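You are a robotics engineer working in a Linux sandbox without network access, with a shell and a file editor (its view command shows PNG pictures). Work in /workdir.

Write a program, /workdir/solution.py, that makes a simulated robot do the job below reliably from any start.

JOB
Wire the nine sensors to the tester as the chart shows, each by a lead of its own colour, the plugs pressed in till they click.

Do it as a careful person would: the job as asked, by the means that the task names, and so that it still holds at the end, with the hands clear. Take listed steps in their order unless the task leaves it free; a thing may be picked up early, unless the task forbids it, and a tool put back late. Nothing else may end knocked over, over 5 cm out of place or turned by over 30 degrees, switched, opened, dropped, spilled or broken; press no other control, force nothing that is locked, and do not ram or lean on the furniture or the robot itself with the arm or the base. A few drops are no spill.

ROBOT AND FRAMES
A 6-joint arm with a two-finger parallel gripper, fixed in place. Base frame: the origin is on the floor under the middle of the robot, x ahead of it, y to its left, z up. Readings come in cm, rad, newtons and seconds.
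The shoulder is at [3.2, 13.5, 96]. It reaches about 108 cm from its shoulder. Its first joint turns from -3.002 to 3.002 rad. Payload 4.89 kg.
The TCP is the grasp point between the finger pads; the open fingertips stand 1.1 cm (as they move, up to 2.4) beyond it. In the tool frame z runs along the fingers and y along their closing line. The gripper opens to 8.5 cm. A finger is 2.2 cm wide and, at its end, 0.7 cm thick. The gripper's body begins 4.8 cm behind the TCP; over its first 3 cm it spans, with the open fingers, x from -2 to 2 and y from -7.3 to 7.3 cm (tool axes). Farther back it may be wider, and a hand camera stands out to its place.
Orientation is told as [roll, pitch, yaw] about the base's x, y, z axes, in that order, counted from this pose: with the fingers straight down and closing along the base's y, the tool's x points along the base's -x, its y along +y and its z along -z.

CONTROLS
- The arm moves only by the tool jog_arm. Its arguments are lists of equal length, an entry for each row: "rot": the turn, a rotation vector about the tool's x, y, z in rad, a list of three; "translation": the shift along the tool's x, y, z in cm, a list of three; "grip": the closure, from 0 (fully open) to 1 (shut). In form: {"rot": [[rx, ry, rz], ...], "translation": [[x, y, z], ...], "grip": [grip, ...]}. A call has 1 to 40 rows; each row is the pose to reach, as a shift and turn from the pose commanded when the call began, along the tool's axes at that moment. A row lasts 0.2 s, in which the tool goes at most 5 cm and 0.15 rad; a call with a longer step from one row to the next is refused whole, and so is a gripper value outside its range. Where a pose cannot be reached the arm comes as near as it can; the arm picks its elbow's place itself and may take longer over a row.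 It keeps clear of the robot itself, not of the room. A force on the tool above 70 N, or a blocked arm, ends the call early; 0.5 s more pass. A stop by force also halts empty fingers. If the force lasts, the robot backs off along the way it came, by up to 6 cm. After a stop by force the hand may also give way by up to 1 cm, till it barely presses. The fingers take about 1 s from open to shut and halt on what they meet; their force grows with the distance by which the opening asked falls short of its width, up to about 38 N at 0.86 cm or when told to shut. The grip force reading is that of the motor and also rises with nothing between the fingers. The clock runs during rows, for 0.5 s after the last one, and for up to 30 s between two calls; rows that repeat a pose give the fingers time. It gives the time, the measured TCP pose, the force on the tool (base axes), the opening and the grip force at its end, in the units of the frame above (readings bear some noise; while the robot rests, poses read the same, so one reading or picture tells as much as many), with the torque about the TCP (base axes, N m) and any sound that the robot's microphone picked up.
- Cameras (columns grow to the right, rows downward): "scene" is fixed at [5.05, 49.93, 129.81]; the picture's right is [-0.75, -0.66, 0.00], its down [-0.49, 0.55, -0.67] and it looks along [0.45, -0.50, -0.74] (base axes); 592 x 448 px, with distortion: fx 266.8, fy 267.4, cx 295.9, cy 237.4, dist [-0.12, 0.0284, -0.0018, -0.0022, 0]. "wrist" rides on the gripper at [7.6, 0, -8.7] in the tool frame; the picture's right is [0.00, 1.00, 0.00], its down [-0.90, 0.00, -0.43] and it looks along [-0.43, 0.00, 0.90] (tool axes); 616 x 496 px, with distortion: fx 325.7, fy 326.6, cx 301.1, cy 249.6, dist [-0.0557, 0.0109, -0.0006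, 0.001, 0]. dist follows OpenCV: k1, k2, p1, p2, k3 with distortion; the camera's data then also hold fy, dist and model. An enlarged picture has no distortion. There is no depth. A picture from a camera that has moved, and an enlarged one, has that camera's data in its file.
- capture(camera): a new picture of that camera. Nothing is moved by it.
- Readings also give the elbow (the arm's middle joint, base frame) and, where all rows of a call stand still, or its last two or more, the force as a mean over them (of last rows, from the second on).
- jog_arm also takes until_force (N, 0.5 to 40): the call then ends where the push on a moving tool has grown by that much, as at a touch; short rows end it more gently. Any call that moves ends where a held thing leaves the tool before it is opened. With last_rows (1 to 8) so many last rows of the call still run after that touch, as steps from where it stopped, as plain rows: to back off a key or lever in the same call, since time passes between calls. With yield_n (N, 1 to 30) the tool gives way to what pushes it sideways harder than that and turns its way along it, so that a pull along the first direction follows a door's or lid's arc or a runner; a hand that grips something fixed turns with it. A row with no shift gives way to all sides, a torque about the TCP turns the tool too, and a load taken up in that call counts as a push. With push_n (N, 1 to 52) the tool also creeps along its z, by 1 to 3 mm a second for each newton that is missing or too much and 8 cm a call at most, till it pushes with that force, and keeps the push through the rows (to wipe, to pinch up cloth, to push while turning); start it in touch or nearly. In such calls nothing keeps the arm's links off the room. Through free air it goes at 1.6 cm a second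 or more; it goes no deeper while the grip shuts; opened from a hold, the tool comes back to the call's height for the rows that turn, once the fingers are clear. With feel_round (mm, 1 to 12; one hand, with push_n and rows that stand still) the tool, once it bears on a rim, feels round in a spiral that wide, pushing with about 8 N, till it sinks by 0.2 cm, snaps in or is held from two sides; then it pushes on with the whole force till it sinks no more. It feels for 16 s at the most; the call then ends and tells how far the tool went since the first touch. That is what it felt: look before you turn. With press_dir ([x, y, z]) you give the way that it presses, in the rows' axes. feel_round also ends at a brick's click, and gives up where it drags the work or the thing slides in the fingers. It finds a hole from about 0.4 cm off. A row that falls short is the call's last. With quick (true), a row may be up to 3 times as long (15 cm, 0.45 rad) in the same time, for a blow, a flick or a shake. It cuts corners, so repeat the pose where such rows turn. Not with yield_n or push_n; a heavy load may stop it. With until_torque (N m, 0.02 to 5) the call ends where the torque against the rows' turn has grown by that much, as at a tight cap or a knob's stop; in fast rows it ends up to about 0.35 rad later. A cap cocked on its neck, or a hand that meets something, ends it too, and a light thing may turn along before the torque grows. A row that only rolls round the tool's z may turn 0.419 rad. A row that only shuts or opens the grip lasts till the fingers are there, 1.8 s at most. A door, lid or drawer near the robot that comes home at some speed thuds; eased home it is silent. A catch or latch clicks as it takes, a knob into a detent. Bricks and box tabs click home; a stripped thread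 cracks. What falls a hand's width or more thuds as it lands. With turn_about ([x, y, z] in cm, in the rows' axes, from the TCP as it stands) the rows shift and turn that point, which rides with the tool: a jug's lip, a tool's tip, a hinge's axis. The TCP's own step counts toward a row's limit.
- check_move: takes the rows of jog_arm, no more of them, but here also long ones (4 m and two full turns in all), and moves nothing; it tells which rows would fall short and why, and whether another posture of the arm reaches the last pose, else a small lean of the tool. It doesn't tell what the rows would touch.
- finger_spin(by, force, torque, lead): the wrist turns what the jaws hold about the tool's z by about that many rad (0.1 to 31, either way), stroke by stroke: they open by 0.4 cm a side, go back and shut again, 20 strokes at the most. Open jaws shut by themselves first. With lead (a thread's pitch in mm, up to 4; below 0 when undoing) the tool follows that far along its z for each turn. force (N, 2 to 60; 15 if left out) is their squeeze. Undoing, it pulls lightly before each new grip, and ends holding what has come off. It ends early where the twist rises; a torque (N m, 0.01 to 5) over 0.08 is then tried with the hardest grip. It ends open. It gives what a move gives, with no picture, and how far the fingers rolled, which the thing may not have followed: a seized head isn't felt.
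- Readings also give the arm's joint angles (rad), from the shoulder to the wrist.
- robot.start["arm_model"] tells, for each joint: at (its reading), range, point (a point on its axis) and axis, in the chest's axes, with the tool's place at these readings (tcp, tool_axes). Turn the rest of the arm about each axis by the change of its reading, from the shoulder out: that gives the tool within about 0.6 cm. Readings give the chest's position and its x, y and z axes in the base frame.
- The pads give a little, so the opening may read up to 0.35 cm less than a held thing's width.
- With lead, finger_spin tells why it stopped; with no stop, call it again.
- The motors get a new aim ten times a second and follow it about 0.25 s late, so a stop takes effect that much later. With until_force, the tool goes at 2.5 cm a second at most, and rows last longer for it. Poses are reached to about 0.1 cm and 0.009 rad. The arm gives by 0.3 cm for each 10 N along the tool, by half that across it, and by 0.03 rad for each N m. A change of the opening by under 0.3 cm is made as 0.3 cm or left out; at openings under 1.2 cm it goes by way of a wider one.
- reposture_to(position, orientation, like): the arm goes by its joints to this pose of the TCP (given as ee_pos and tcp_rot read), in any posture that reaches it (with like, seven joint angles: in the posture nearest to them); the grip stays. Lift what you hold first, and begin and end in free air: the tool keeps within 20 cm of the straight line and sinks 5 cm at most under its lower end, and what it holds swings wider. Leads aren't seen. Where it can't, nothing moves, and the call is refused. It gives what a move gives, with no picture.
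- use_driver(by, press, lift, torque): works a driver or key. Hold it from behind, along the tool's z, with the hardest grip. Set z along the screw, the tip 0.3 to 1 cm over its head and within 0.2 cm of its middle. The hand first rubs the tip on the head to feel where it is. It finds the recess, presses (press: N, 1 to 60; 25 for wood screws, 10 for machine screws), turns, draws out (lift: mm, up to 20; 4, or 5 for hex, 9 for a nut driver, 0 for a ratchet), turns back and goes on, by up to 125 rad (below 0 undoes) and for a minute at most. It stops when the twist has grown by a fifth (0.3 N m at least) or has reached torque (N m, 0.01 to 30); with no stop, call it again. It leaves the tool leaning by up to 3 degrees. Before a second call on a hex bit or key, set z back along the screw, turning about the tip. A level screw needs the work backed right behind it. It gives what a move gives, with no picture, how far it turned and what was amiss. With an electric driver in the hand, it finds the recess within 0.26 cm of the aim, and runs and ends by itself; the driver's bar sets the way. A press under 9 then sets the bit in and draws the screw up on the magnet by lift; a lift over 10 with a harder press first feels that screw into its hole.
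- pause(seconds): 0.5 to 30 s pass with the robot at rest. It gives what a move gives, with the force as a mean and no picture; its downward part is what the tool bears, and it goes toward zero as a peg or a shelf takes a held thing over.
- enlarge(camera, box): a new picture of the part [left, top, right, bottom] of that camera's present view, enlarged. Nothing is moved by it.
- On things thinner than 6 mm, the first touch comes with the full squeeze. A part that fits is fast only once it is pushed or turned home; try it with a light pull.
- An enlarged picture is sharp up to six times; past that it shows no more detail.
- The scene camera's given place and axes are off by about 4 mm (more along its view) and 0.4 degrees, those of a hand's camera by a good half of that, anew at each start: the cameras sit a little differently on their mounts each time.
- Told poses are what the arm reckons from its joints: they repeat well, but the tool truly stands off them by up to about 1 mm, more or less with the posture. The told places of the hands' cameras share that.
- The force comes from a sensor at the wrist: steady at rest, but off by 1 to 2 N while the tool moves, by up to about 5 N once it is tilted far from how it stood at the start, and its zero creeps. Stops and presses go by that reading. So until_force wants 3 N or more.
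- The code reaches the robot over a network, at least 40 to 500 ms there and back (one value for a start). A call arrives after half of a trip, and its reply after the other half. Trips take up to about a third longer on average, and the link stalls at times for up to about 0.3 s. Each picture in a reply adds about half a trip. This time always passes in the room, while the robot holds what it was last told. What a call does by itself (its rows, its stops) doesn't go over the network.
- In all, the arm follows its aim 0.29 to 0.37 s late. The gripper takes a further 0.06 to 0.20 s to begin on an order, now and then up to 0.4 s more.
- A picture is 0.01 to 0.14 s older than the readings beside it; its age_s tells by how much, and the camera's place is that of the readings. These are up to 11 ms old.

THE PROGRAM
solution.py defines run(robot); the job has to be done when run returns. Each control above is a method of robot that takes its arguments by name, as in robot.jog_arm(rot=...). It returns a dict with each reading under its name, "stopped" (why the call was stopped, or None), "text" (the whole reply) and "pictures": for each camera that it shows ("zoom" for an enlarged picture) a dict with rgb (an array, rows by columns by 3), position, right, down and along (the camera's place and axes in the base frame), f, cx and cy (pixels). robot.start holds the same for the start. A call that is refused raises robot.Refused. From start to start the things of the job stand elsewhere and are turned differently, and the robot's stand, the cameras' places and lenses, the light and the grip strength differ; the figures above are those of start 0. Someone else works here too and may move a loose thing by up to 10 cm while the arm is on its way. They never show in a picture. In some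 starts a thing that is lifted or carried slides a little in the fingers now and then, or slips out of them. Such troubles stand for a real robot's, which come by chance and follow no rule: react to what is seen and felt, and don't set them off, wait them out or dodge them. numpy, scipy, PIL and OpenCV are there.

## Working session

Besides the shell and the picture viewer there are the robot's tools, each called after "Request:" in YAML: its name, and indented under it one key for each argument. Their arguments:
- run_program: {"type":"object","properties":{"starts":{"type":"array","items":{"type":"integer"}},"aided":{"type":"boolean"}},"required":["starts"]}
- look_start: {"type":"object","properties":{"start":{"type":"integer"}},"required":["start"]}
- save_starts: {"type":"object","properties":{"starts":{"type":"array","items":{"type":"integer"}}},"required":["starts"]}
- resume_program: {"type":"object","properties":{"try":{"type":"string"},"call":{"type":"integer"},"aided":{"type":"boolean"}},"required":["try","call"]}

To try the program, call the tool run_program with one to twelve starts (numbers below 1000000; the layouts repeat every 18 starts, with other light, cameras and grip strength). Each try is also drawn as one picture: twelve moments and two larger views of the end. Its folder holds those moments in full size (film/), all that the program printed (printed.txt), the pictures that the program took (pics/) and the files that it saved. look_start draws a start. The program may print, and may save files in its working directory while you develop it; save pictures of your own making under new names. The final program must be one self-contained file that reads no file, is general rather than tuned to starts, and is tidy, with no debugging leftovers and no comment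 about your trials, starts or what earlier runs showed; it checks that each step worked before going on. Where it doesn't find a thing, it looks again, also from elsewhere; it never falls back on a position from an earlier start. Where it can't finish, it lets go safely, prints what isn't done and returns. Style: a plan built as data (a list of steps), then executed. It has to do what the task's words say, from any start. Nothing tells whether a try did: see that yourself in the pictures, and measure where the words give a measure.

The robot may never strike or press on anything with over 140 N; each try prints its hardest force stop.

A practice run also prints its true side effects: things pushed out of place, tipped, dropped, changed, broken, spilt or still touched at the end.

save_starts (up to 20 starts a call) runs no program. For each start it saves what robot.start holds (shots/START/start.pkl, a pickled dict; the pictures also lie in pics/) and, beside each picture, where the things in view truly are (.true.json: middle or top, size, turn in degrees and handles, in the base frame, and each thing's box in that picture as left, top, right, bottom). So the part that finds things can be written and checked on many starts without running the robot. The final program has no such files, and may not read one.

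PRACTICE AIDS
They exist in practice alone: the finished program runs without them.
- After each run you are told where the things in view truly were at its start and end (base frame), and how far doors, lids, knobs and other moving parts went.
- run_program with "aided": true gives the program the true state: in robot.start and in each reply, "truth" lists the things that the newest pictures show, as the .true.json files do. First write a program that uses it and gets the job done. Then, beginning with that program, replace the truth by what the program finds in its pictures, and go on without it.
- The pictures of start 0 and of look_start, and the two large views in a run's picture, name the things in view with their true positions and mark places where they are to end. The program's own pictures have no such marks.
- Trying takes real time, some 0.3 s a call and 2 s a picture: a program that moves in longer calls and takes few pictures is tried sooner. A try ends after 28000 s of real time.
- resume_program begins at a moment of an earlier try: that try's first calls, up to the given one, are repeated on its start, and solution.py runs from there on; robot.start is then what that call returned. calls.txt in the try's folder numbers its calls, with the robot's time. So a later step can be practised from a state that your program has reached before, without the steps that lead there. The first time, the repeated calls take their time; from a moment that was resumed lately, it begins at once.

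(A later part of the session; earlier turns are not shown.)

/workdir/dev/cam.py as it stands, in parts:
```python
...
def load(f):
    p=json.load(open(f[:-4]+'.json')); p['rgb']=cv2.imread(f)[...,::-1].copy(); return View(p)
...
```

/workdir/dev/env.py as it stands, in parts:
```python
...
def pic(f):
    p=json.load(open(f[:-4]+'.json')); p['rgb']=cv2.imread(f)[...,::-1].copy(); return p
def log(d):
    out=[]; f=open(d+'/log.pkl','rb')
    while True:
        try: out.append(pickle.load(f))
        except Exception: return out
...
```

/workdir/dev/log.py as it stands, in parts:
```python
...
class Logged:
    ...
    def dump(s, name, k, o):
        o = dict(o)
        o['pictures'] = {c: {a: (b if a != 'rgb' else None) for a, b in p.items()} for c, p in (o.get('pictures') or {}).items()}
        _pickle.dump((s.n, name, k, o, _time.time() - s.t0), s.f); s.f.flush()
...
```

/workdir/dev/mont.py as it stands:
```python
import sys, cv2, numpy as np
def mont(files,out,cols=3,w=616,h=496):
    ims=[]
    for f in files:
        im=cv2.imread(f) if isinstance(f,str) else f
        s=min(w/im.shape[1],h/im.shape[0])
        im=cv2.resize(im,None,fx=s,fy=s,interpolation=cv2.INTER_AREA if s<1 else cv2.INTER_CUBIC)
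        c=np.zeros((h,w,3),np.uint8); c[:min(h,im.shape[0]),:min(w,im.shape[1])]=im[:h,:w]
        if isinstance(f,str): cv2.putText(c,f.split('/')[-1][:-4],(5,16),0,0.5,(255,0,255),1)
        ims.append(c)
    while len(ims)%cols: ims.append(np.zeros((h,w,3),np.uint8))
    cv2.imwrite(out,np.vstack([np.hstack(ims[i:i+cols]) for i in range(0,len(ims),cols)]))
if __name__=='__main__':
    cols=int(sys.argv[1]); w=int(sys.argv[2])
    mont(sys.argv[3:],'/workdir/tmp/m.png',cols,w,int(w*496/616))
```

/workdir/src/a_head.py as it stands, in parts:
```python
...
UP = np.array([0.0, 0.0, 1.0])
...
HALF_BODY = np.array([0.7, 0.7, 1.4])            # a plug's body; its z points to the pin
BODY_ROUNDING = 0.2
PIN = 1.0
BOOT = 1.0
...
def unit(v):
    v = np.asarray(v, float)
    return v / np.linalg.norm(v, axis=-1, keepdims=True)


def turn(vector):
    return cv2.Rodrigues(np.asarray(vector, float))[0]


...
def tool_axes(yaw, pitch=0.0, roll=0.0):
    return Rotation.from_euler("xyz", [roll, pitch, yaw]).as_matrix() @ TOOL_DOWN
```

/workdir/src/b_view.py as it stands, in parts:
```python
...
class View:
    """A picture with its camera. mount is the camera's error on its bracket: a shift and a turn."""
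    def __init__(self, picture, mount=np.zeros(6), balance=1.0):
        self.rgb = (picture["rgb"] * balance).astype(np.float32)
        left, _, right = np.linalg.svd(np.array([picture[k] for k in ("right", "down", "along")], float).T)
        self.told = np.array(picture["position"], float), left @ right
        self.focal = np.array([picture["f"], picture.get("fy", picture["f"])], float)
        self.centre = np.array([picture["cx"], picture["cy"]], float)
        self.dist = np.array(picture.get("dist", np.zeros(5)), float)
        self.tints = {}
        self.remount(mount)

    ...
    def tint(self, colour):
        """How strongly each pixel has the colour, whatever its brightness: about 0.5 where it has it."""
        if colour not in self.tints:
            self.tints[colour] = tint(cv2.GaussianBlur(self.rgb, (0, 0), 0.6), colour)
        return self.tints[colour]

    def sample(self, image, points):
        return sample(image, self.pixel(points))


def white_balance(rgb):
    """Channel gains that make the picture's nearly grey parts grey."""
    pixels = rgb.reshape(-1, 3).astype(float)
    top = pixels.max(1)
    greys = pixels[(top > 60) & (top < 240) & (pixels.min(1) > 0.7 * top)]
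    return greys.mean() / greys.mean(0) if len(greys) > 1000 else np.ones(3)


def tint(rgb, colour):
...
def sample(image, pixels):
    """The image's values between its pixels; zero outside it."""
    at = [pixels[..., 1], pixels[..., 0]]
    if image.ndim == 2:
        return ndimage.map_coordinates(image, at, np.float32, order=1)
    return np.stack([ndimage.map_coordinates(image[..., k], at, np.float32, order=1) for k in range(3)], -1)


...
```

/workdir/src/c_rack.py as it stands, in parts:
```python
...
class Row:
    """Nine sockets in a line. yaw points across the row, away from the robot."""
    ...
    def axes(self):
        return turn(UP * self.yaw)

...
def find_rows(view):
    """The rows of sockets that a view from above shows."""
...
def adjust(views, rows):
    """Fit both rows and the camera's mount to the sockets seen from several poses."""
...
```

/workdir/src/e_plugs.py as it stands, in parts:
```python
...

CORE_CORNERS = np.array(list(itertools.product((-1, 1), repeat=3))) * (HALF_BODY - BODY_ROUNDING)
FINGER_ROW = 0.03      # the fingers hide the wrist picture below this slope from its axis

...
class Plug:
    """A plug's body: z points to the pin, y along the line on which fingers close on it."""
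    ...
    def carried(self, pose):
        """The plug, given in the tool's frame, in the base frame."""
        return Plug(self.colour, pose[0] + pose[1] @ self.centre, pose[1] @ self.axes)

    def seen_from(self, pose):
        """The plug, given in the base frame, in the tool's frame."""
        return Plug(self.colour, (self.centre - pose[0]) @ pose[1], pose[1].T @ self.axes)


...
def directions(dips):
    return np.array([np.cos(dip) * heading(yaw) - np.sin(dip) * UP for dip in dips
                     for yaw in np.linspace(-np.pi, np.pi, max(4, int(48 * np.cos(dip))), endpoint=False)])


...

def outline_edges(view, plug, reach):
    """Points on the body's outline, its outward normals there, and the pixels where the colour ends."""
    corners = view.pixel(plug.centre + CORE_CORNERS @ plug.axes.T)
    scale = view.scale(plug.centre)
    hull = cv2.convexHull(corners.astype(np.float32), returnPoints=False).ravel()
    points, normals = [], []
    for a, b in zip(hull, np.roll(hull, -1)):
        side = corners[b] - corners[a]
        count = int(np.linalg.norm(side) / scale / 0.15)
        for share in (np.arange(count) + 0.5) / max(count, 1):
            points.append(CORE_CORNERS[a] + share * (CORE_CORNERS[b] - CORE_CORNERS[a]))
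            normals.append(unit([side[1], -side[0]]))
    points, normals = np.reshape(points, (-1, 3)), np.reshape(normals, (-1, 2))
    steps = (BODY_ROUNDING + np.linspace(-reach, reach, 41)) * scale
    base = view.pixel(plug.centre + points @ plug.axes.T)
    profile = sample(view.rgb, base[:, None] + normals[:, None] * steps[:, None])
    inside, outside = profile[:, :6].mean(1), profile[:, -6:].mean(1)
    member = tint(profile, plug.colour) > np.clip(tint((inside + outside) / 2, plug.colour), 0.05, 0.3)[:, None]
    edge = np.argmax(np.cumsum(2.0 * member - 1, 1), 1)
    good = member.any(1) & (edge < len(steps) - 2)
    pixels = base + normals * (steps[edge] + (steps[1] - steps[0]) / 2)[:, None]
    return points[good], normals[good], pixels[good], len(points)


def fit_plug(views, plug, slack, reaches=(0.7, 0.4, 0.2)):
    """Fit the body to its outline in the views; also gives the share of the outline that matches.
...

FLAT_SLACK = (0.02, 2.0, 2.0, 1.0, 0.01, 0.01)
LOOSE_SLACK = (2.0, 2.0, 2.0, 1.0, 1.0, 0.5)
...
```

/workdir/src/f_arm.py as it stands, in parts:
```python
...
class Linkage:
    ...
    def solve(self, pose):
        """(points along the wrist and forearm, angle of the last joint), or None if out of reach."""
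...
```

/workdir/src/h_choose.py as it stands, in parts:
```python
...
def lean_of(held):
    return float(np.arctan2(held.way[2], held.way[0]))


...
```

```bash
cd /workdir; for s in 0 1 3 4; do echo "== $s"; cut -c1-200 runs/010_start$s/say.txt | grep -v '^  File\|^    \|Traceback\|held\|push\|fits'; done
```

```text
== 0
  14    20    16 survey [6, 6, 5]
  14    20    16 WIRE 2 D
  17    26    19 pick yellow [-14.23   1.81  -5.99] moved [ 0.02 -0.07  0.  ] [-0.01 -0.    0.  ] match 0.96 lean 60.0 0.0
  20    30    22   lay -123.97 yaw -119.97 0.07 clear 6.69
  27    52    55   touch [ 0.03 -0.01 -0.35] [-0.3 -0.7  1.2] [] eye [ 0.1 -0.   0. ]
  36    70    69   MATE hand*side -1.0 along 20.66 front 0.19 z 74.98 turn front -16.73 dip 3.53 roll -8.87
  39    74    71 pick yellow [-11.67  -5.    -5.7 ] moved [0.03 0.01 0.  ] [ 0.02 -0.01  0.  ] match 1.0 lean 50.0 1.4
  42    78    75   carry yaw 105.03 0.57 clear 4.56
  46    98   105   touch [-0.02  0.03 -0.04] [ 0.6 -0.6  0.5] [] eye [ 0.01 -0.04  0.  ]
  47    98   106 call last):
<run_path>.Trouble: no click

== 1
  14    18    15 survey [6, 6, 6]
  14    18    15 WIRE 6 J
  17    25    19 pick blue [-10.44 -17.37  -5.93] moved [-0.01  0.09 -0.  ] [-0. -0.  0.] match 0.91 lean 60.0 0.0
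  20    28    22   lay 127.99 yaw 134.99 0.12 clear 6.61
  27    54    61   touch [ 0.04  0.04 -0.5 ] [ 1.4 -0.8 -5.1] [] eye [0.01 0.04 0.  ]
  36    71    75   MATE hand*side -1.0 along 20.73 front -1.37 z 75.18 turn front -12.68 dip 24.19 roll 1.95
  39    74    77 pick blue [-11.69  13.19  -5.46] moved [-0.    0.01 -0.01] [-0. -0.  0.] match 1.0 lean 50.0 1.4
  42    77    79   carry yaw -135.01 0.04 clear 5.13
  46   102   115   touch [-0.09 -0.14 -0.38] [-1.1 -1.7 -2.6] [] eye [-0.01  0.01  0.  ]
  54   116   127 WIRE 2 D
  57   121   131 pick yellow [-12.55  -0.76  -5.93] moved [0.01 0.01 0.  ] [-0.02 -0.   -0.  ] match 0.93 lean 60.0 0.0
  60   125   133   lay -124.01 yaw -120.01 0.07 clear 6.65
  67   146   163   touch [ 0.04  0.   -0.28] [ 0.6  0.2 -1.2] [] eye [-0.01  0.01  0.  ]
  76   162   176   MATE hand*side -1.0 along 20.6 front -0.89 z 74.91 turn front -21.43 dip -3.65 roll -0.66
  79   166   179 pick yellow [-10.73  -5.5   -5.72] moved [ 0.05  0.07 -0.  ] [-0.  0.  0.] match 1.0 lean 50.0 1.48
  82   169   181   carry yaw 119.99 0.31 clear 3.77
  86   189   217   touch [ 0.02 -0.03 -0.08] [-0.6 -1.4  1.1] [] eye [ 0.06 -0.06  0.  ]
  87   189   218 call last):
<run_path>.Trouble: no click

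== 3
  14    21    16 survey [6, 6, 6]
  14    21    17 WIRE 6 J
  17    29    21 pick blue [-11.29 -17.9   -5.95] moved [ 0.01 -0.03  0.  ] [0. 0. 0.] match 0.91 lean 60.0 0.0
  20    33    24   lay 123.96 yaw 119.96 0.07 clear 6.7
  27    61    66   touch [-0.03  0.   -0.57] [ 0.3  0.2 -2.5] [] eye [-0.04 -0.    0.  ]
  36    80    80   MATE hand*side 1.0 along 20.41 front 1.11 z 75.21 turn front 25.42 dip 22.92 roll -0.69
  39    84    83 pick blue [-12.36  12.31  -5.46] moved [-0.03  0.01 -0.01] [0. 0. 0.] match 1.0 lean 50.0 1.4
  42    88    86   carry yaw -135.04 0.04 clear 4.94
  46   114   131   touch [ 0.03 -0.02 -0.09] [ 0.3 -0.1  0.7] [] eye [0.05 0.   0.  ]
  47   114   133 call last):
<run_path>.Trouble: no click

== 4
  14    20    17 survey [6, 6, 5]
  14    20    17 WIRE 8 E
  17    27    21 pick yellow [-9.62  4.8  -5.94] moved [ 0.05 -0.02  0.  ] [-0.04 -0.   -0.  ] match 0.98 lean 60.0 0.0
  20    31    24   lay 123.98 yaw 119.98 0.07 clear 6.72
  27    57    62   touch [-0.   -0.02 -0.28] [-0.8  1.4 -1. ] [] eye [-0.01  0.04  0.  ]
  36    75    76   MATE hand*side 1.0 along 20.45 front 1.19 z 75.18 turn front 24.77 dip -0.49 roll 12.96
  39    78    79 pick yellow [-12.41   4.35  -5.44] moved [0.01 0.06 0.01] [-0.   -0.01 -0.  ] match 0.96 lean 40.0 3.04
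  42    82    81   carry yaw -60.02 1.63 clear 4.64
  46   102   114   touch [ 0.   -0.05 -0.15] [-0.1  0.6  0.3] [] eye [ 0.1  -0.01  0.  ]
  49   107   121 call last):
<run_path>.Trouble: no click
```

```bash
cd /workdir && grep -A1 'pick\|carry' runs/010_start{0,4}/say.txt | grep held | cut -c1-120; grep push runs/010_start4/say.txt; ls runs/010_start4/pics | grep png | tr '\n' ' '; python3 - <<'E'
exec(open('dev/env.py').read())
for s,n0 in ((0,36),(1,36),(1,76),(3,36),(4,36)):
  for n,name,k,o,t in log(f'runs/010_start{s}'):
    if n==n0: print(s,[(x['centre'],x['tilt'],x['foot_top_z']) for x in o['truth'] if 'plug' in x['name'] and x['centre'][2]>74.75])
E
python3 dev/mont.py 4 480 $(ls runs/010_start4/pics/*.png | tail -9 | head -7) $(ls runs/010_start4/pics/*.png | tail -1) $(ls runs/010_start1/pics/*.png | tail -3| sed -n '1p;3p') $(ls runs/010_start3/pics/*.png | tail -3| sed -n '1p;3p')
```

```text
runs/010_start0/say.txt-  20    30    22   held [-0.54 -0.01  2.46] 60.0 match 0.72 width 1.4
runs/010_start0/say.txt-  42    78    75   held [-0.56  0.02  2.27] 50.0 match 0.67 width 1.4
runs/010_start0/say.txt-  44    95   102   held [-0.55  0.01  2.28] 50.0 match 0.98 width 1.4
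runs/010_start4/say.txt-  20    31    24   held [-0.49 -0.01  2.46] 59.9 match 0.85 width 1.39
runs/010_start4/say.txt-  42    82    81   held [-0.6   0.    2.21] 40.2 match 0.76 width 1.39
runs/010_start4/say.txt-  44   100   111   held [-0.62  0.06  2.19] 40.2 match 1.0 width 1.39
  28    60    65   push [ 0.01  0.05 -1.04] [-6.4  3.4 28.4] ['snap']
  47   105   118   push [-0.14  0.25 -0.56] [-8.2  5.4 30.4] []
  48   107   120   push [-0.21  0.42 -0.91] [-12.8   5.8  39.1] []
000_scene.png 000_wrist.png 002_wrist.png 005_wrist.png 007_wrist.png 010_wrist.png 012_wrist.png 015_wrist.png 017_wrist.png 021_wrist.png 025_zoom.png 032_zoom.png 041_zoom.png 044_wrist.png 046_wrist.png 050_wrist.png 053_zoom.png 056_zoom.png 062_zoom.png 063_wrist.png 064_zoom.png 0 [([75.5, 6.0, 82.0], 1, [79.7, 84.4]), ([63.8, -11.0, 74.9], 80, [73.8, 76.0])]
1 [([58.8, 12.1, 75.1], 71, [73.7, 76.6]), ([70.5, -5.0, 82.0], 1, [79.7, 84.4])]
1 [([80.9, -17.1, 82.5], 4, [80.1, 84.9]), ([70.5, -5.0, 82.0], 1, [79.6, 84.4]), ([70.5, 11.0, 82.0], 0, [79.7, 84.4])]
3 []
4 [([75.5, -8.0, 82.0], 0, [79.7, 84.4]), ([63.1, 8.3, 75.1], 72, [73.7, 76.5])]
```

View /workdir/tmp/m.png

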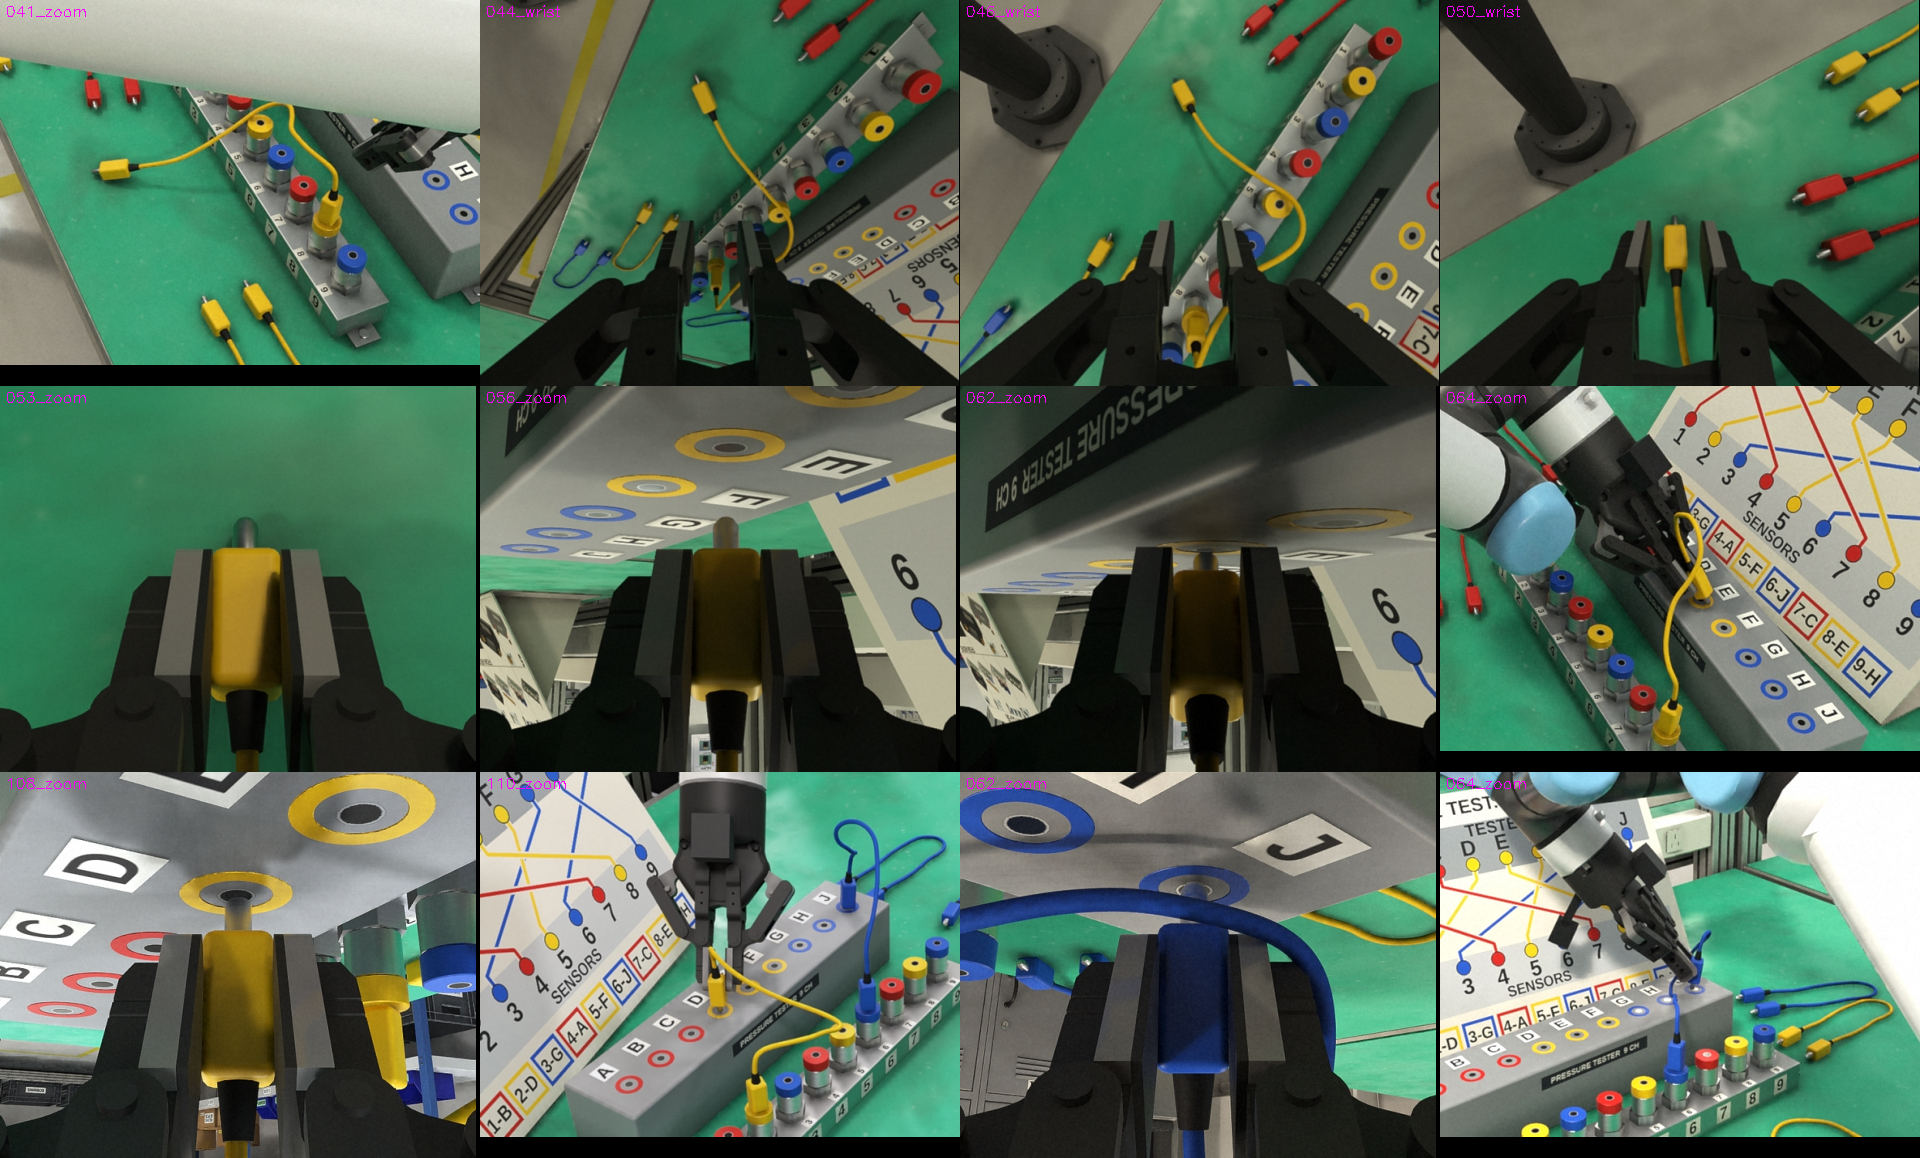

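```bash
cd /workdir && cat >> dev/env.py <<'E'
def run_pics(d):
    """call number -> picture file"""
    files=sorted(glob.glob(d+'/pics/*.png'),key=lambda f:int(os.path.basename(f).split('_')[0]))[2:]
    ns=[n for n,name,k,o,t in log(d) if name in('capture','enlarge')]
    return dict(zip(ns,files))
def run_cal(d):
    f=d+'/cal.pkl'
    f='/workdir/tmp/cal_'+os.path.basename(d)+'.pkl'
    if not os.path.exists(f):
        P=[pic(x) for x in list(run_pics(d).values())[:7]]; b=white_balance(pic(d+'/pics/000_wrist.png')['rgb'])
        V=[View(p,np.zeros(6),b) for p in P]
        rows,mount=adjust(V,find_rows(V[0])); pickle.dump(({k:(r.middle,r.yaw) for k,r in rows.items()},mount,b),open(f,'wb'))
    rows,mount,b=pickle.load(open(f,'rb')); return {k:Row(*r) for k,r in rows.items()},mount,b
def pose_of(o):
    r,p,y=o['tcp_rot']; return np.array(o['ee_pos'],float),tool_axes(y,p,r)
def inhand_set(dirs):
    out=[]
    for d in dirs:
        F=run_pics(d); rows,mount,b=run_cal(d)
        for n,name,k,o,t in log(d):
            if 'ee_pos' in o: pose=pose_of(o); w=o['width']; pitch=o['tcp_rot'][1]
            if name=='enlarge' and k['camera']=='wrist' and 1.2<w<1.6:
                c=pose[0]+pose[1]@[-0.5,0,2.3]
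                T=[x for x in o['truth'] if 'plug' in x['name'] and np.linalg.norm(x['centre']-c)<1.5]
                if T: out.append(dict(f=F[n],view=View(pic(F[n]),mount,b),pose=pose,colour=T[0]['name'].split()[0],centre=(T[0]['centre']-pose[0])@pose[1],tilt=T[0]['tilt'],pitch=np.degrees(pitch)))
    return out
E
cat > tmp/t1.py <<'E'
exec(open('/workdir/dev/env.py').read())
S=inhand_set(sorted(glob.glob('/workdir/runs/007*')+glob.glob('/workdir/runs/010*')))
for s in S:
    if s['pitch']>0: lean=s['pitch']+90-s['tilt']
    way=np.array([np.cos(1.0),0,np.sin(1.0)]); side=np.array([0,1.,0])
    p=Plug(s['colour'],np.array([-0.5,0,2.35]),np.stack([np.cross(side,way),side,way],1)).carried(s['pose'])
    q,m=fit_plug([s['view']],p,(10,10,10,0.05,10,0.01),(0.4,0.2,0.1,0.06)); h=q.seen_from(s['pose'])
    print(s['f'][14:],s['colour'][0],round(s['pitch']),'true',round(lean),'err',round(np.degrees(lean_of(h))-lean,1),h.centre-s['centre'],round(m,2))
E
python3 tmp/t1.py
```

```text
007_start0/pics/023_zoom.png y 60 true 60 err 31.3 [ 0.69 -0.03 -0.48] 0.85
007_start0/pics/028_zoom.png y -30 true 60 err 29.8 [ 0.53  0.05 -0.44] 0.9
007_start1/pics/023_zoom.png b 60 true 60 err -238.7 [ 0.03  0.05 -2.75] 0.29
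007_start1/pics/029_zoom.png b -30 true 60 err 29.6 [ 0.63  0.01 -0.36] 0.93
007_start3/pics/063_zoom.png y 60 true 60 err 33.5 [ 0.69 -0.02 -0.75] 0.95
007_start3/pics/067_zoom.png y -30 true 60 err 30.1 [ 0.51  0.01 -0.35] 0.92
007_start4/pics/023_zoom.png y 60 true 60 err 80.0 [ 0.17 -0.03 -1.44] 0.66
007_start4/pics/028_zoom.png y -30 true 60 err 11.8 [ 0.44  0.09 -0.63] 0.98
007_start4/pics/033_zoom.png y -34 true 60 err 9.5 [ 2.46  0.12 -1.79] 0.47
010_start0/pics/024_zoom.png y 60 true 60 err 32.1 [ 0.75 -0.02 -0.56] 0.88
010_start0/pics/033_zoom.png y -30 true 60 err 29.4 [ 0.56  0.07 -0.48] 0.88
010_start0/pics/054_zoom.png y 47 true 57 err 34.1 [ 0.72  0.08 -0.78] 0.83
010_start0/pics/057_zoom.png y -40 true 57 err 26.4 [ 0.13 -0.01 -0.02] 0.96
010_start0/pics/060_zoom.png y -40 true 57 err 29.4 [ 0.37  0.02 -0.25] 0.95
010_start1/pics/024_zoom.png b 60 true 60 err 57.3 [ 0.51 -0.03 -0.13] 0.35
010_start1/pics/032_zoom.png b -30 true 60 err -13.8 [ 0.2  -0.06 -0.2 ] 0.93
010_start1/pics/053_zoom.png b 26 true 45 err 120.5 [ 0.17  0.01 -1.56] 0.43
010_start1/pics/056_zoom.png b -39 true 45 err 28.4 [ 0.3   0.1  -0.31] 0.98
010_start1/pics/075_zoom.png y 60 true 60 err 77.6 [ 0.29  0.02 -1.86] 0.54
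010_start1/pics/082_zoom.png y -30 true 60 err 43.0 [-0.33  0.06 -1.1 ] 0.46
010_start1/pics/102_zoom.png y 54 true 54 err 80.7 [ 0.6  -0.1  -1.37] 0.58
010_start1/pics/105_zoom.png y -40 true 54 err -8.1 [ 0.17 -0.05 -0.24] 1.0
010_start1/pics/108_zoom.png y -40 true 54 err -24.4 [ 0.51 -0.05 -0.33] 0.84
010_start4/pics/025_zoom.png y 60 true 60 err 30.9 [ 0.55 -0.   -0.44] 0.9
010_start4/pics/032_zoom.png y -30 true 60 err 28.7 [ 0.24 -0.05 -0.64] 0.8
010_start4/pics/053_zoom.png y 41 true 58 err 34.6 [ 0.75 -0.03 -0.74] 0.9
010_start4/pics/056_zoom.png y -50 true 58 err 26.9 [0.19 0.04 0.07] 0.88
010_start4/pics/062_zoom.png y -52 true 58 err 43.0 [ 0.92  0.06 -0.62] 0.81
```

```bash
cd /workdir && cat > tmp/t2.py <<'E'
exec(open('/workdir/dev/env.py').read())
S=inhand_set(sorted(glob.glob('/workdir/runs/010*')))
ims=[]
for s in [S[i] for i in (0,1,5,6,7,8)]:
    v=s['view']; im=np.clip(255*(v.rgb/255)**0.6,0,255).astype(np.uint8)[...,::-1]
    ims.append(cv2.resize(im[140:496,230:400],None,fx=2.2,fy=2.2,interpolation=cv2.INTER_CUBIC)[:,30:-30])
    print(v.rgb.shape,v.focal)
cv2.imwrite('/workdir/tmp/m.png',np.hstack(ims))
E
python3 tmp/t2.py
```

```text
(500, 616, 3) [898.1 898.1]
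(500, 616, 3) [898.1 898.1]
(500, 616, 3) [898.1 898.1]
(500, 616, 3) [898.1 898.1]
(500, 616, 3) [898.1 898.1]
(500, 616, 3) [898.1 898.1]
```

View /workdir/tmp/m.png

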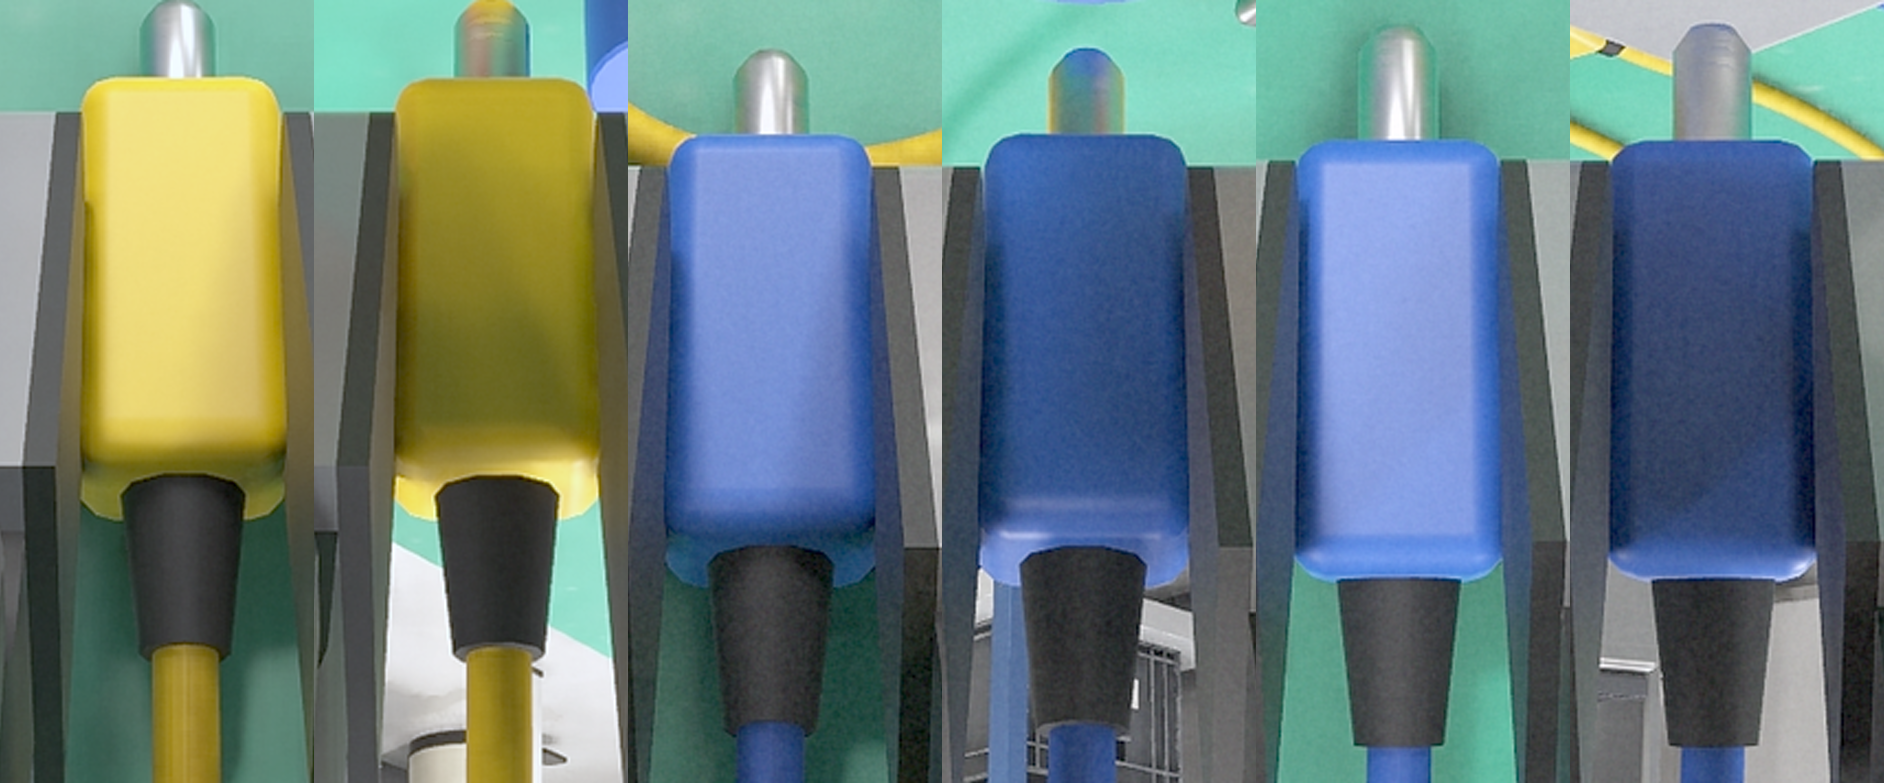

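```bash
cd /workdir && python3 - <<'E'
p='/workdir/src/e_plugs.py'; s=open(p).read()
s=s.replace('''CORE_CORNERS = np.array(list(itertools.product((-1, 1), repeat=3))) * (HALF_BODY - BODY_ROUNDING)
''','')
a=s.index('def outline_edges'); b=s.index('FLAT_SLACK =')
s=s[:a]+'''def plug_parts():
    """Points on the plug's convex parts, from the cable to the pin."""
    def rings(*profile):
        return np.vstack([radius * directions([0])[::2] + z * UP for radius, z in profile])

    ball = directions(np.radians(np.arange(-84, 90, 12)))[1::2]
    end = HALF_BODY[2]
    return {"cable": rings((0.2, -end - BOOT - 0.6), (0.2, -end - BOOT)),
            "boot": rings((D[0], -end - BOOT + D[5]), (D[1], -end)),
            "body": np.copysign(HALF_BODY + [D[6], D[6], D[7]] - D[8], ball) + D[8] * ball,
            "pin": rings((D[2], end), (D[2], end + PIN - 0.25 + D[4]), (D[3], end + PIN + D[4]))}


D = np.array([0.3, 0.42, 0.25, 0.13, 0, 0, 0, 0, 0.2])
PLUG_PARTS = plug_parts()


def outline(view, plug, names):
    """Points, in the plug's frame, on the visible outline of these parts, and its normals in the picture."""
    eye = (view.position - plug.centre) @ plug.way
    scale = view.scale(plug.centre)
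    points, normals, nearer = [], [], []
    for name, part in sorted(PLUG_PARTS.items(), key=lambda item: max(eye - item[1][:, 2].max(), item[1][:, 2].min() - eye)):
        pixels = view.pixel(plug.centre + part @ plug.axes.T).astype(np.float32)
        hull = cv2.convexHull(pixels, returnPoints=False).ravel()
        if name in names:
            loop = np.append(hull, hull[0])
            sides = np.diff(pixels[loop], axis=0)
            lengths = np.append(0, np.cumsum(np.linalg.norm(sides, axis=1)))
            marks = np.arange(0.05 * scale, lengths[-1], 0.1 * scale)
            rim = np.stack([np.interp(marks, lengths, column[loop]) for column in (*part.T, *pixels.T)], 1)
            free = np.array([all(cv2.pointPolygonTest(cover, tuple(pixel), True) < -0.06 * scale for cover in nearer)
                             for pixel in rim[:, 3:]], bool)
            points.append(rim[free, :3])
            normals.append(unit(sides[np.searchsorted(lengths, marks[free]) - 1])[:, ::-1] * [1, -1])
        nearer.append(pixels[hull])
    return np.vstack(points), np.vstack(normals)


def outline_edges(view, plug, reach):
    """Outline points, their normals, and the pixels of the picture's edges within reach of them.

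    A wide search finds where the body's colour ends; a narrow one the steepest change."""
    wide = reach > 0.15
    points, normals = outline(view, plug, ("body",) if wide else ("boot", "body", "pin"))
    steps = np.linspace(-1, 1, 41) * max(reach * view.scale(plug.centre), 2.0)
    base = view.pixel(plug.centre + points @ plug.axes.T)
    profile = sample(view.smooth, base[:, None] + normals[:, None] * steps[:, None])
    if wide:
        middle = (profile[:, :6].mean(1) + profile[:, -6:].mean(1)) / 2
        member = tint(profile, plug.colour) > np.clip(tint(middle, plug.colour), 0.05, 0.3)[:, None]
        edge = np.argmax(np.cumsum(2.0 * member - 1, 1), 1)
        good = member.any(1)
    else:
        change = np.linalg.norm(np.diff(ndimage.gaussian_filter1d(profile, 0.6 / (steps[1] - steps[0]), 1), axis=1), axis=2)
        edge = change.argmax(1)
        good = change.max(1) > 2.5 * (steps[1] - steps[0])
    good &= (edge > 0) & (edge < len(steps) - 2)
    pixels = base + normals * (steps[edge] + (steps[1] - steps[0]) / 2)[:, None]
    return points[good], normals[good], pixels[good], len(points)


def fit_plug(views, plug, slack, reaches=(0.7, 0.4, 0.2, 0.15, 0.1)):
    """Fit a plug to its outline in the views; also gives the share of the outline that matches.

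    slack is how far the plug may be off along and about its own axes."""
    def moved(x):
        return Plug(plug.colour, plug.centre + plug.axes @ x[:3], plug.axes @ turn(x[3:]))

    def misses(x):
        body = moved(x)
        return np.concatenate([np.sum((pixels - view.pixel(body.centre + points @ body.axes.T)) * normals, 1) / view.scale(plug.centre)
                               for view, (points, normals, pixels, _) in zip(views, edges)])

    x, stiffness = np.zeros(6), np.diag(np.asarray(slack, float) ** -2)
    for reach in reaches:
        edges = [outline_edges(view, moved(x), reach) for view in views]
        for _ in range(4):
            gaps = misses(x)
            slopes = np.stack([(misses(x + 1e-4 * e) - gaps) / 1e-4 for e in np.eye(6)], 1)
            weighted = slopes.T / (1 + (gaps / (reach / 4)) ** 2) / (reach / 2) ** 2
            x = x - np.linalg.solve(weighted @ slopes + stiffness, weighted @ gaps + stiffness @ x)
    return moved(x), np.sum(np.abs(misses(x)) < 0.6 * reaches[-1]) / max(sum(e[3] for e in edges), 1)


'''+s[b:]
open(p,'w').write(s)
p='/workdir/src/b_view.py'; s=open(p).read()
s=s.replace("        left, _, right =","        self.smooth = cv2.GaussianBlur(self.rgb, (0, 0), 0.6)\n        left, _, right =")
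s=s.replace("tint(cv2.GaussianBlur(self.rgb, (0, 0), 0.6), colour)","tint(self.smooth, colour)")
open(p,'w').write(s)
E
cat > tmp/t3.py <<'E'
exec(open('/workdir/dev/env.py').read())
S=[s for s in inhand_set(sorted(glob.glob('/workdir/runs/007*')+glob.glob('/workdir/runs/010*'))) if s['pitch']>0]
def mk(s,x):
    lean=np.radians(s['pitch']+90-s['tilt'])+x[3]
    way=np.array([np.cos(lean),0,np.sin(lean)]); side=np.array([0,1.,0])
    p=Plug(s['colour'],s['centre']+x[:3],np.stack([np.cross(side,way),side,way],1)@turn([x[4],0,0])).carried(s['pose'])
    return p
X=np.zeros((len(S),5))
for i,s in enumerate(S):
    q,m=fit_plug([s['view']],mk(s,X[i]),(0.01,1,1,0.02,0.001,0.001),(0.15,0.1)); X[i,:3]=q.seen_from(s['pose']).centre-s['centre']
for reach in (0.1,0.08,0.05,0.05):
    E=[outline_edges(s['view'],mk(s,X[i]),reach) for i,s in enumerate(S)]
    allp=np.vstack(list(PLUG_PARTS.values())); names=sum([[k]*len(v) for k,v in PLUG_PARTS.items()],[])
    def res(v):
        global D
        D=v[:9]; parts=plug_parts(); out=[]
        for i,s in enumerate(S):
            x=v[9+5*i:14+5*i]; p=mk(s,x); pts,nr,px,_=E[i]
            sup={k:(s['view'].pixel(p.centre+q@p.axes.T)@nr.T).max(0) for k,q in parts.items()}
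            rad=np.linalg.norm(pts[:,:2],axis=1)
            su=np.where(rad>0.49,sup['body'],np.where(pts[:,2]>0,sup['pin'],sup['boot']))
            out+=[(px*nr).sum(1)-su,x[:3]/0.06*2,x[3:4]/0.006*2]
        return np.concatenate(out)
    f=optimize.least_squares(res,np.r_[D,X.ravel()],loss='soft_l1',f_scale=0.5,max_nfev=12)
    D=f.x[:9]; X=f.x[9:].reshape(-1,5); PLUG_PARTS=plug_parts()
    print(np.round(D,3).tolist(),np.median(abs(f.fun)))
print(X)
E
python3 tmp/t3.py
```

```text
[0.249, 0.395, 0.204, 0.044, -0.038, -0.008, -0.047, -0.006, 0.17] 0.6063522948454647
[0.261, 0.384, 0.17, 0.092, -0.102, 0.0, -0.05, -0.003, 0.176] 0.5150418418100786
[0.274, 0.383, 0.156, 0.074, -0.091, -0.0, -0.049, -0.005, 0.173] 0.4161809594073418
[0.281, 0.385, 0.147, 0.068, -0.104, 0.002, -0.047, -0.005, 0.177] 0.42678486167392293
[[ 0.13 -0.04  0.02  0.    0.  ]
 [ 0.06  0.05 -0.    0.    0.01]
 [-0.03 -0.   -0.04 -0.   -0.  ]
 [-0.01 -0.04  0.02 -0.   -0.  ]
 [ 0.12 -0.03  0.04 -0.    0.01]
 [ 0.04  0.08 -0.08 -0.   -0.01]
 [ 0.04 -0.02  0.01 -0.   -0.  ]
 [ 0.02  0.01 -0.05 -0.    0.  ]
 [-0.    0.02 -0.02 -0.    0.  ]
 [ 0.09 -0.09  0.03 -0.   -0.  ]
 [ 0.01 -0.    0.02 -0.   -0.  ]
 [ 0.02 -0.02 -0.01 -0.    0.  ]]
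```

```bash
cd /workdir && cat >> tmp/t3.py <<'E'
ims=[]
for i in (0,1,3,5,7,11):
    s=S[i]; v=s['view']; im=np.clip(255*(v.rgb/255)**0.6,0,255).astype(np.uint8)[...,::-1]
    c=v.pixel(mk(s,X[i]).centre).astype(int); o=np.array([c[0]-62,min(c[1]-180,140)]); k=2.5
    im=cv2.resize(im[o[1]:o[1]+360,o[0]:o[0]+124],None,fx=k,fy=k,interpolation=cv2.INTER_CUBIC)
    for p in E[i][2]: cv2.circle(im,ip((p-o+0.5)*k-0.5),1,(0,0,255),-1)
    ims.append(im)
cv2.imwrite('/workdir/tmp/m.png',np.hstack(ims))
E
sed -i 's/for reach in (0.1,0.08,0.05,0.05)/for reach in (0.1,0.08)/' tmp/t3.py; python3 tmp/t3.py >/dev/null
```

```text
(no output)
```

View /workdir/tmp/m.png

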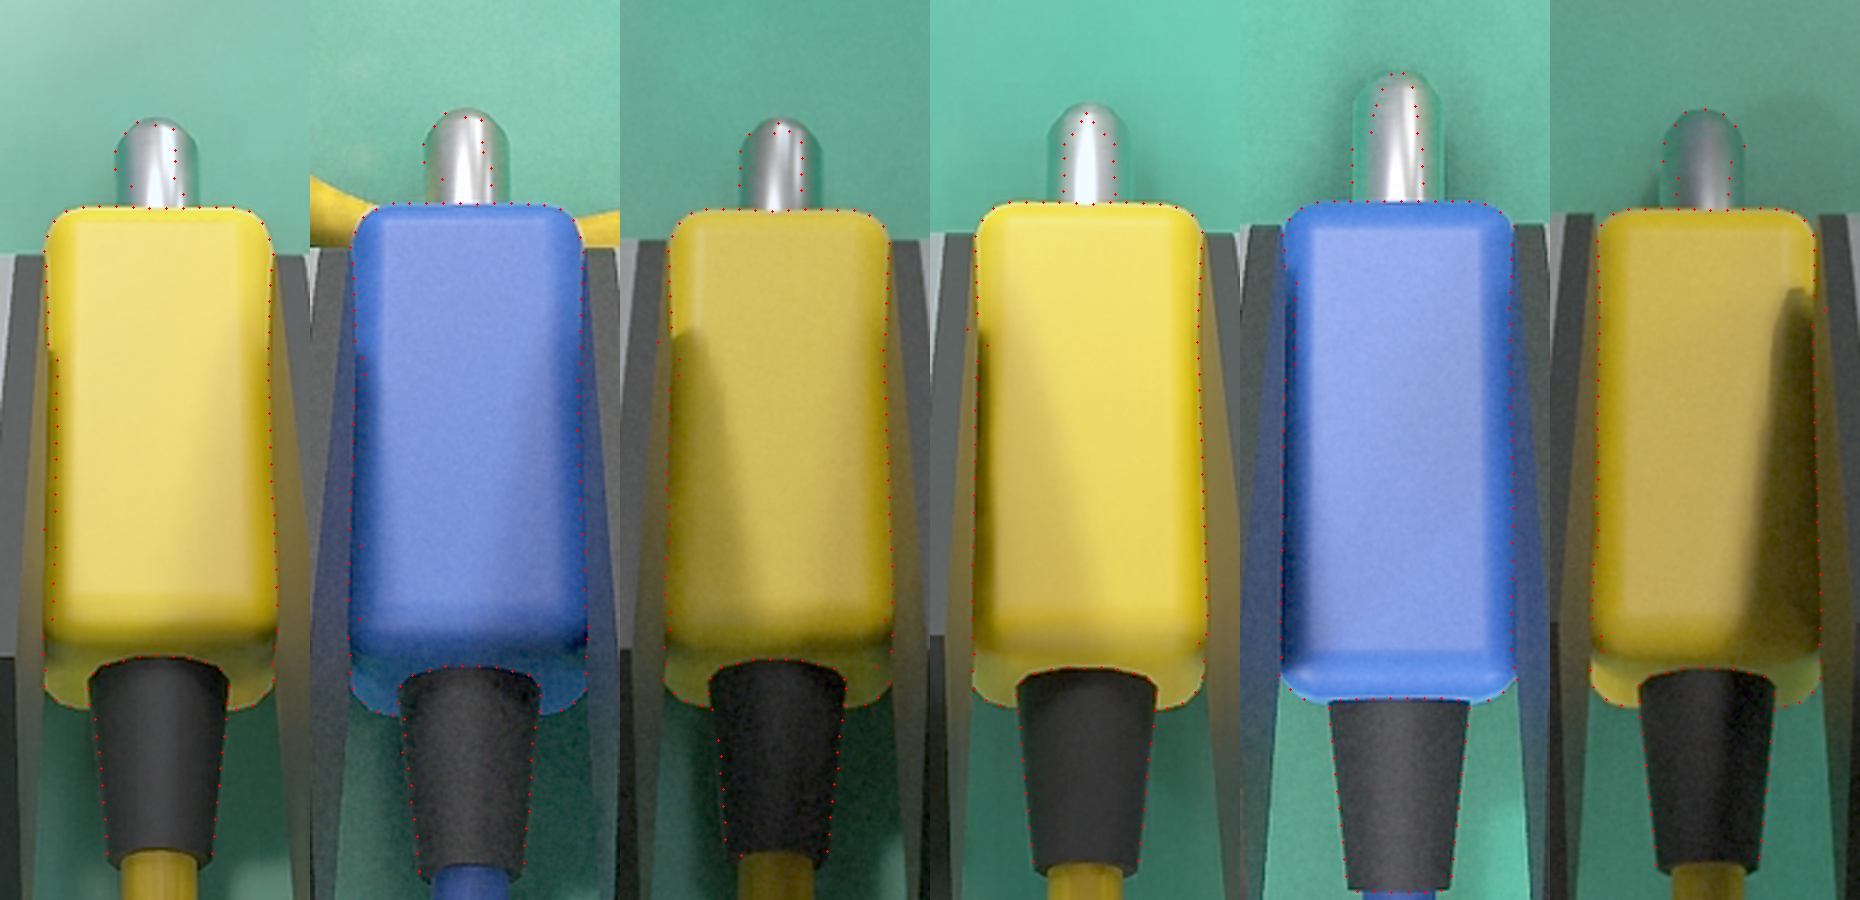

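```bash
cd /workdir && python3 - <<'E'
p='/workdir/src/e_plugs.py'; s=open(p).read()
s=s.replace('''    points, normals = outline(view, plug, ("body",) if wide else ("boot", "body", "pin"))
''','''    points, normals = outline(view, plug, ("body",) if wide else ("cable", "boot", "body"))
    usable = points[:, 2] > -HALF_BODY[2] - BOOT - 0.01
    if gripped:
        usable &= np.abs(points[:, 2]) > HALF_BODY[2] - BODY_ROUNDING
    points, normals = points[usable], normals[usable]
''')
s=s.replace("def outline_edges(view, plug, reach):","def outline_edges(view, plug, reach, gripped=False):")
s=s.replace("reaches=(0.7, 0.4, 0.2, 0.15, 0.1)):","reaches=(0.7, 0.4, 0.2, 0.15, 0.1), gripped=False):")
s=s.replace("outline_edges(view, moved(x), reach)","outline_edges(view, moved(x), reach, gripped)")
s=s.replace("np.arange(0.05 * scale, lengths[-1], 0.1 * scale)","np.arange(1.0, lengths[-1], 2.0)")
s=s.replace("< -0.06 * scale","< -2.0")
s=s.replace("    scale = view.scale(plug.centre)\n    points, normals, nearer","    points, normals, nearer")
s=s.replace("D = np.array([0.3, 0.42, 0.25, 0.13, 0, 0, 0, 0, 0.2])","D = np.array([0.28, 0.39, 0.25, 0.13, 0, 0, -0.03, 0, 0.18])")
open(p,'w').write(s)
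s=open('tmp/t3.py').read(); s=s[:s.index('ims=[]')]
s=s.replace("mk(s,X[i]),reach)","mk(s,X[i]),reach,True)").replace("for reach in (0.1,0.08)","for reach in (0.1,0.06,0.05)")
s=s.replace("np.where(pts[:,2]>0,sup['pin'],sup['boot'])","np.where(rad<0.21,sup['cable'],sup['boot'])").replace("(0.15,0.1))","(0.15,0.1),True)").replace('print(X)','print(X.mean(0),X.std(0))')
open('tmp/t3.py','w').write(s)
E
python3 tmp/t3.py
```

```text
[0.278, 0.385, 0.252, -0.102, 0.118, 0.007, -0.035, -0.009, 0.198] 0.3135529704351825
[0.281, 0.385, -0.337, 0.027, 0.397, 0.006, -0.035, -0.006, 0.2] 0.3177956034810734
[0.282, 0.386, -0.337, 0.027, 0.397, 0.006, -0.034, -0.005, 0.202] 0.31194559755647333
[ 0.06 -0.01 -0.02 -0.   -0.  ] [0.04 0.04 0.04 0.   0.01]
```

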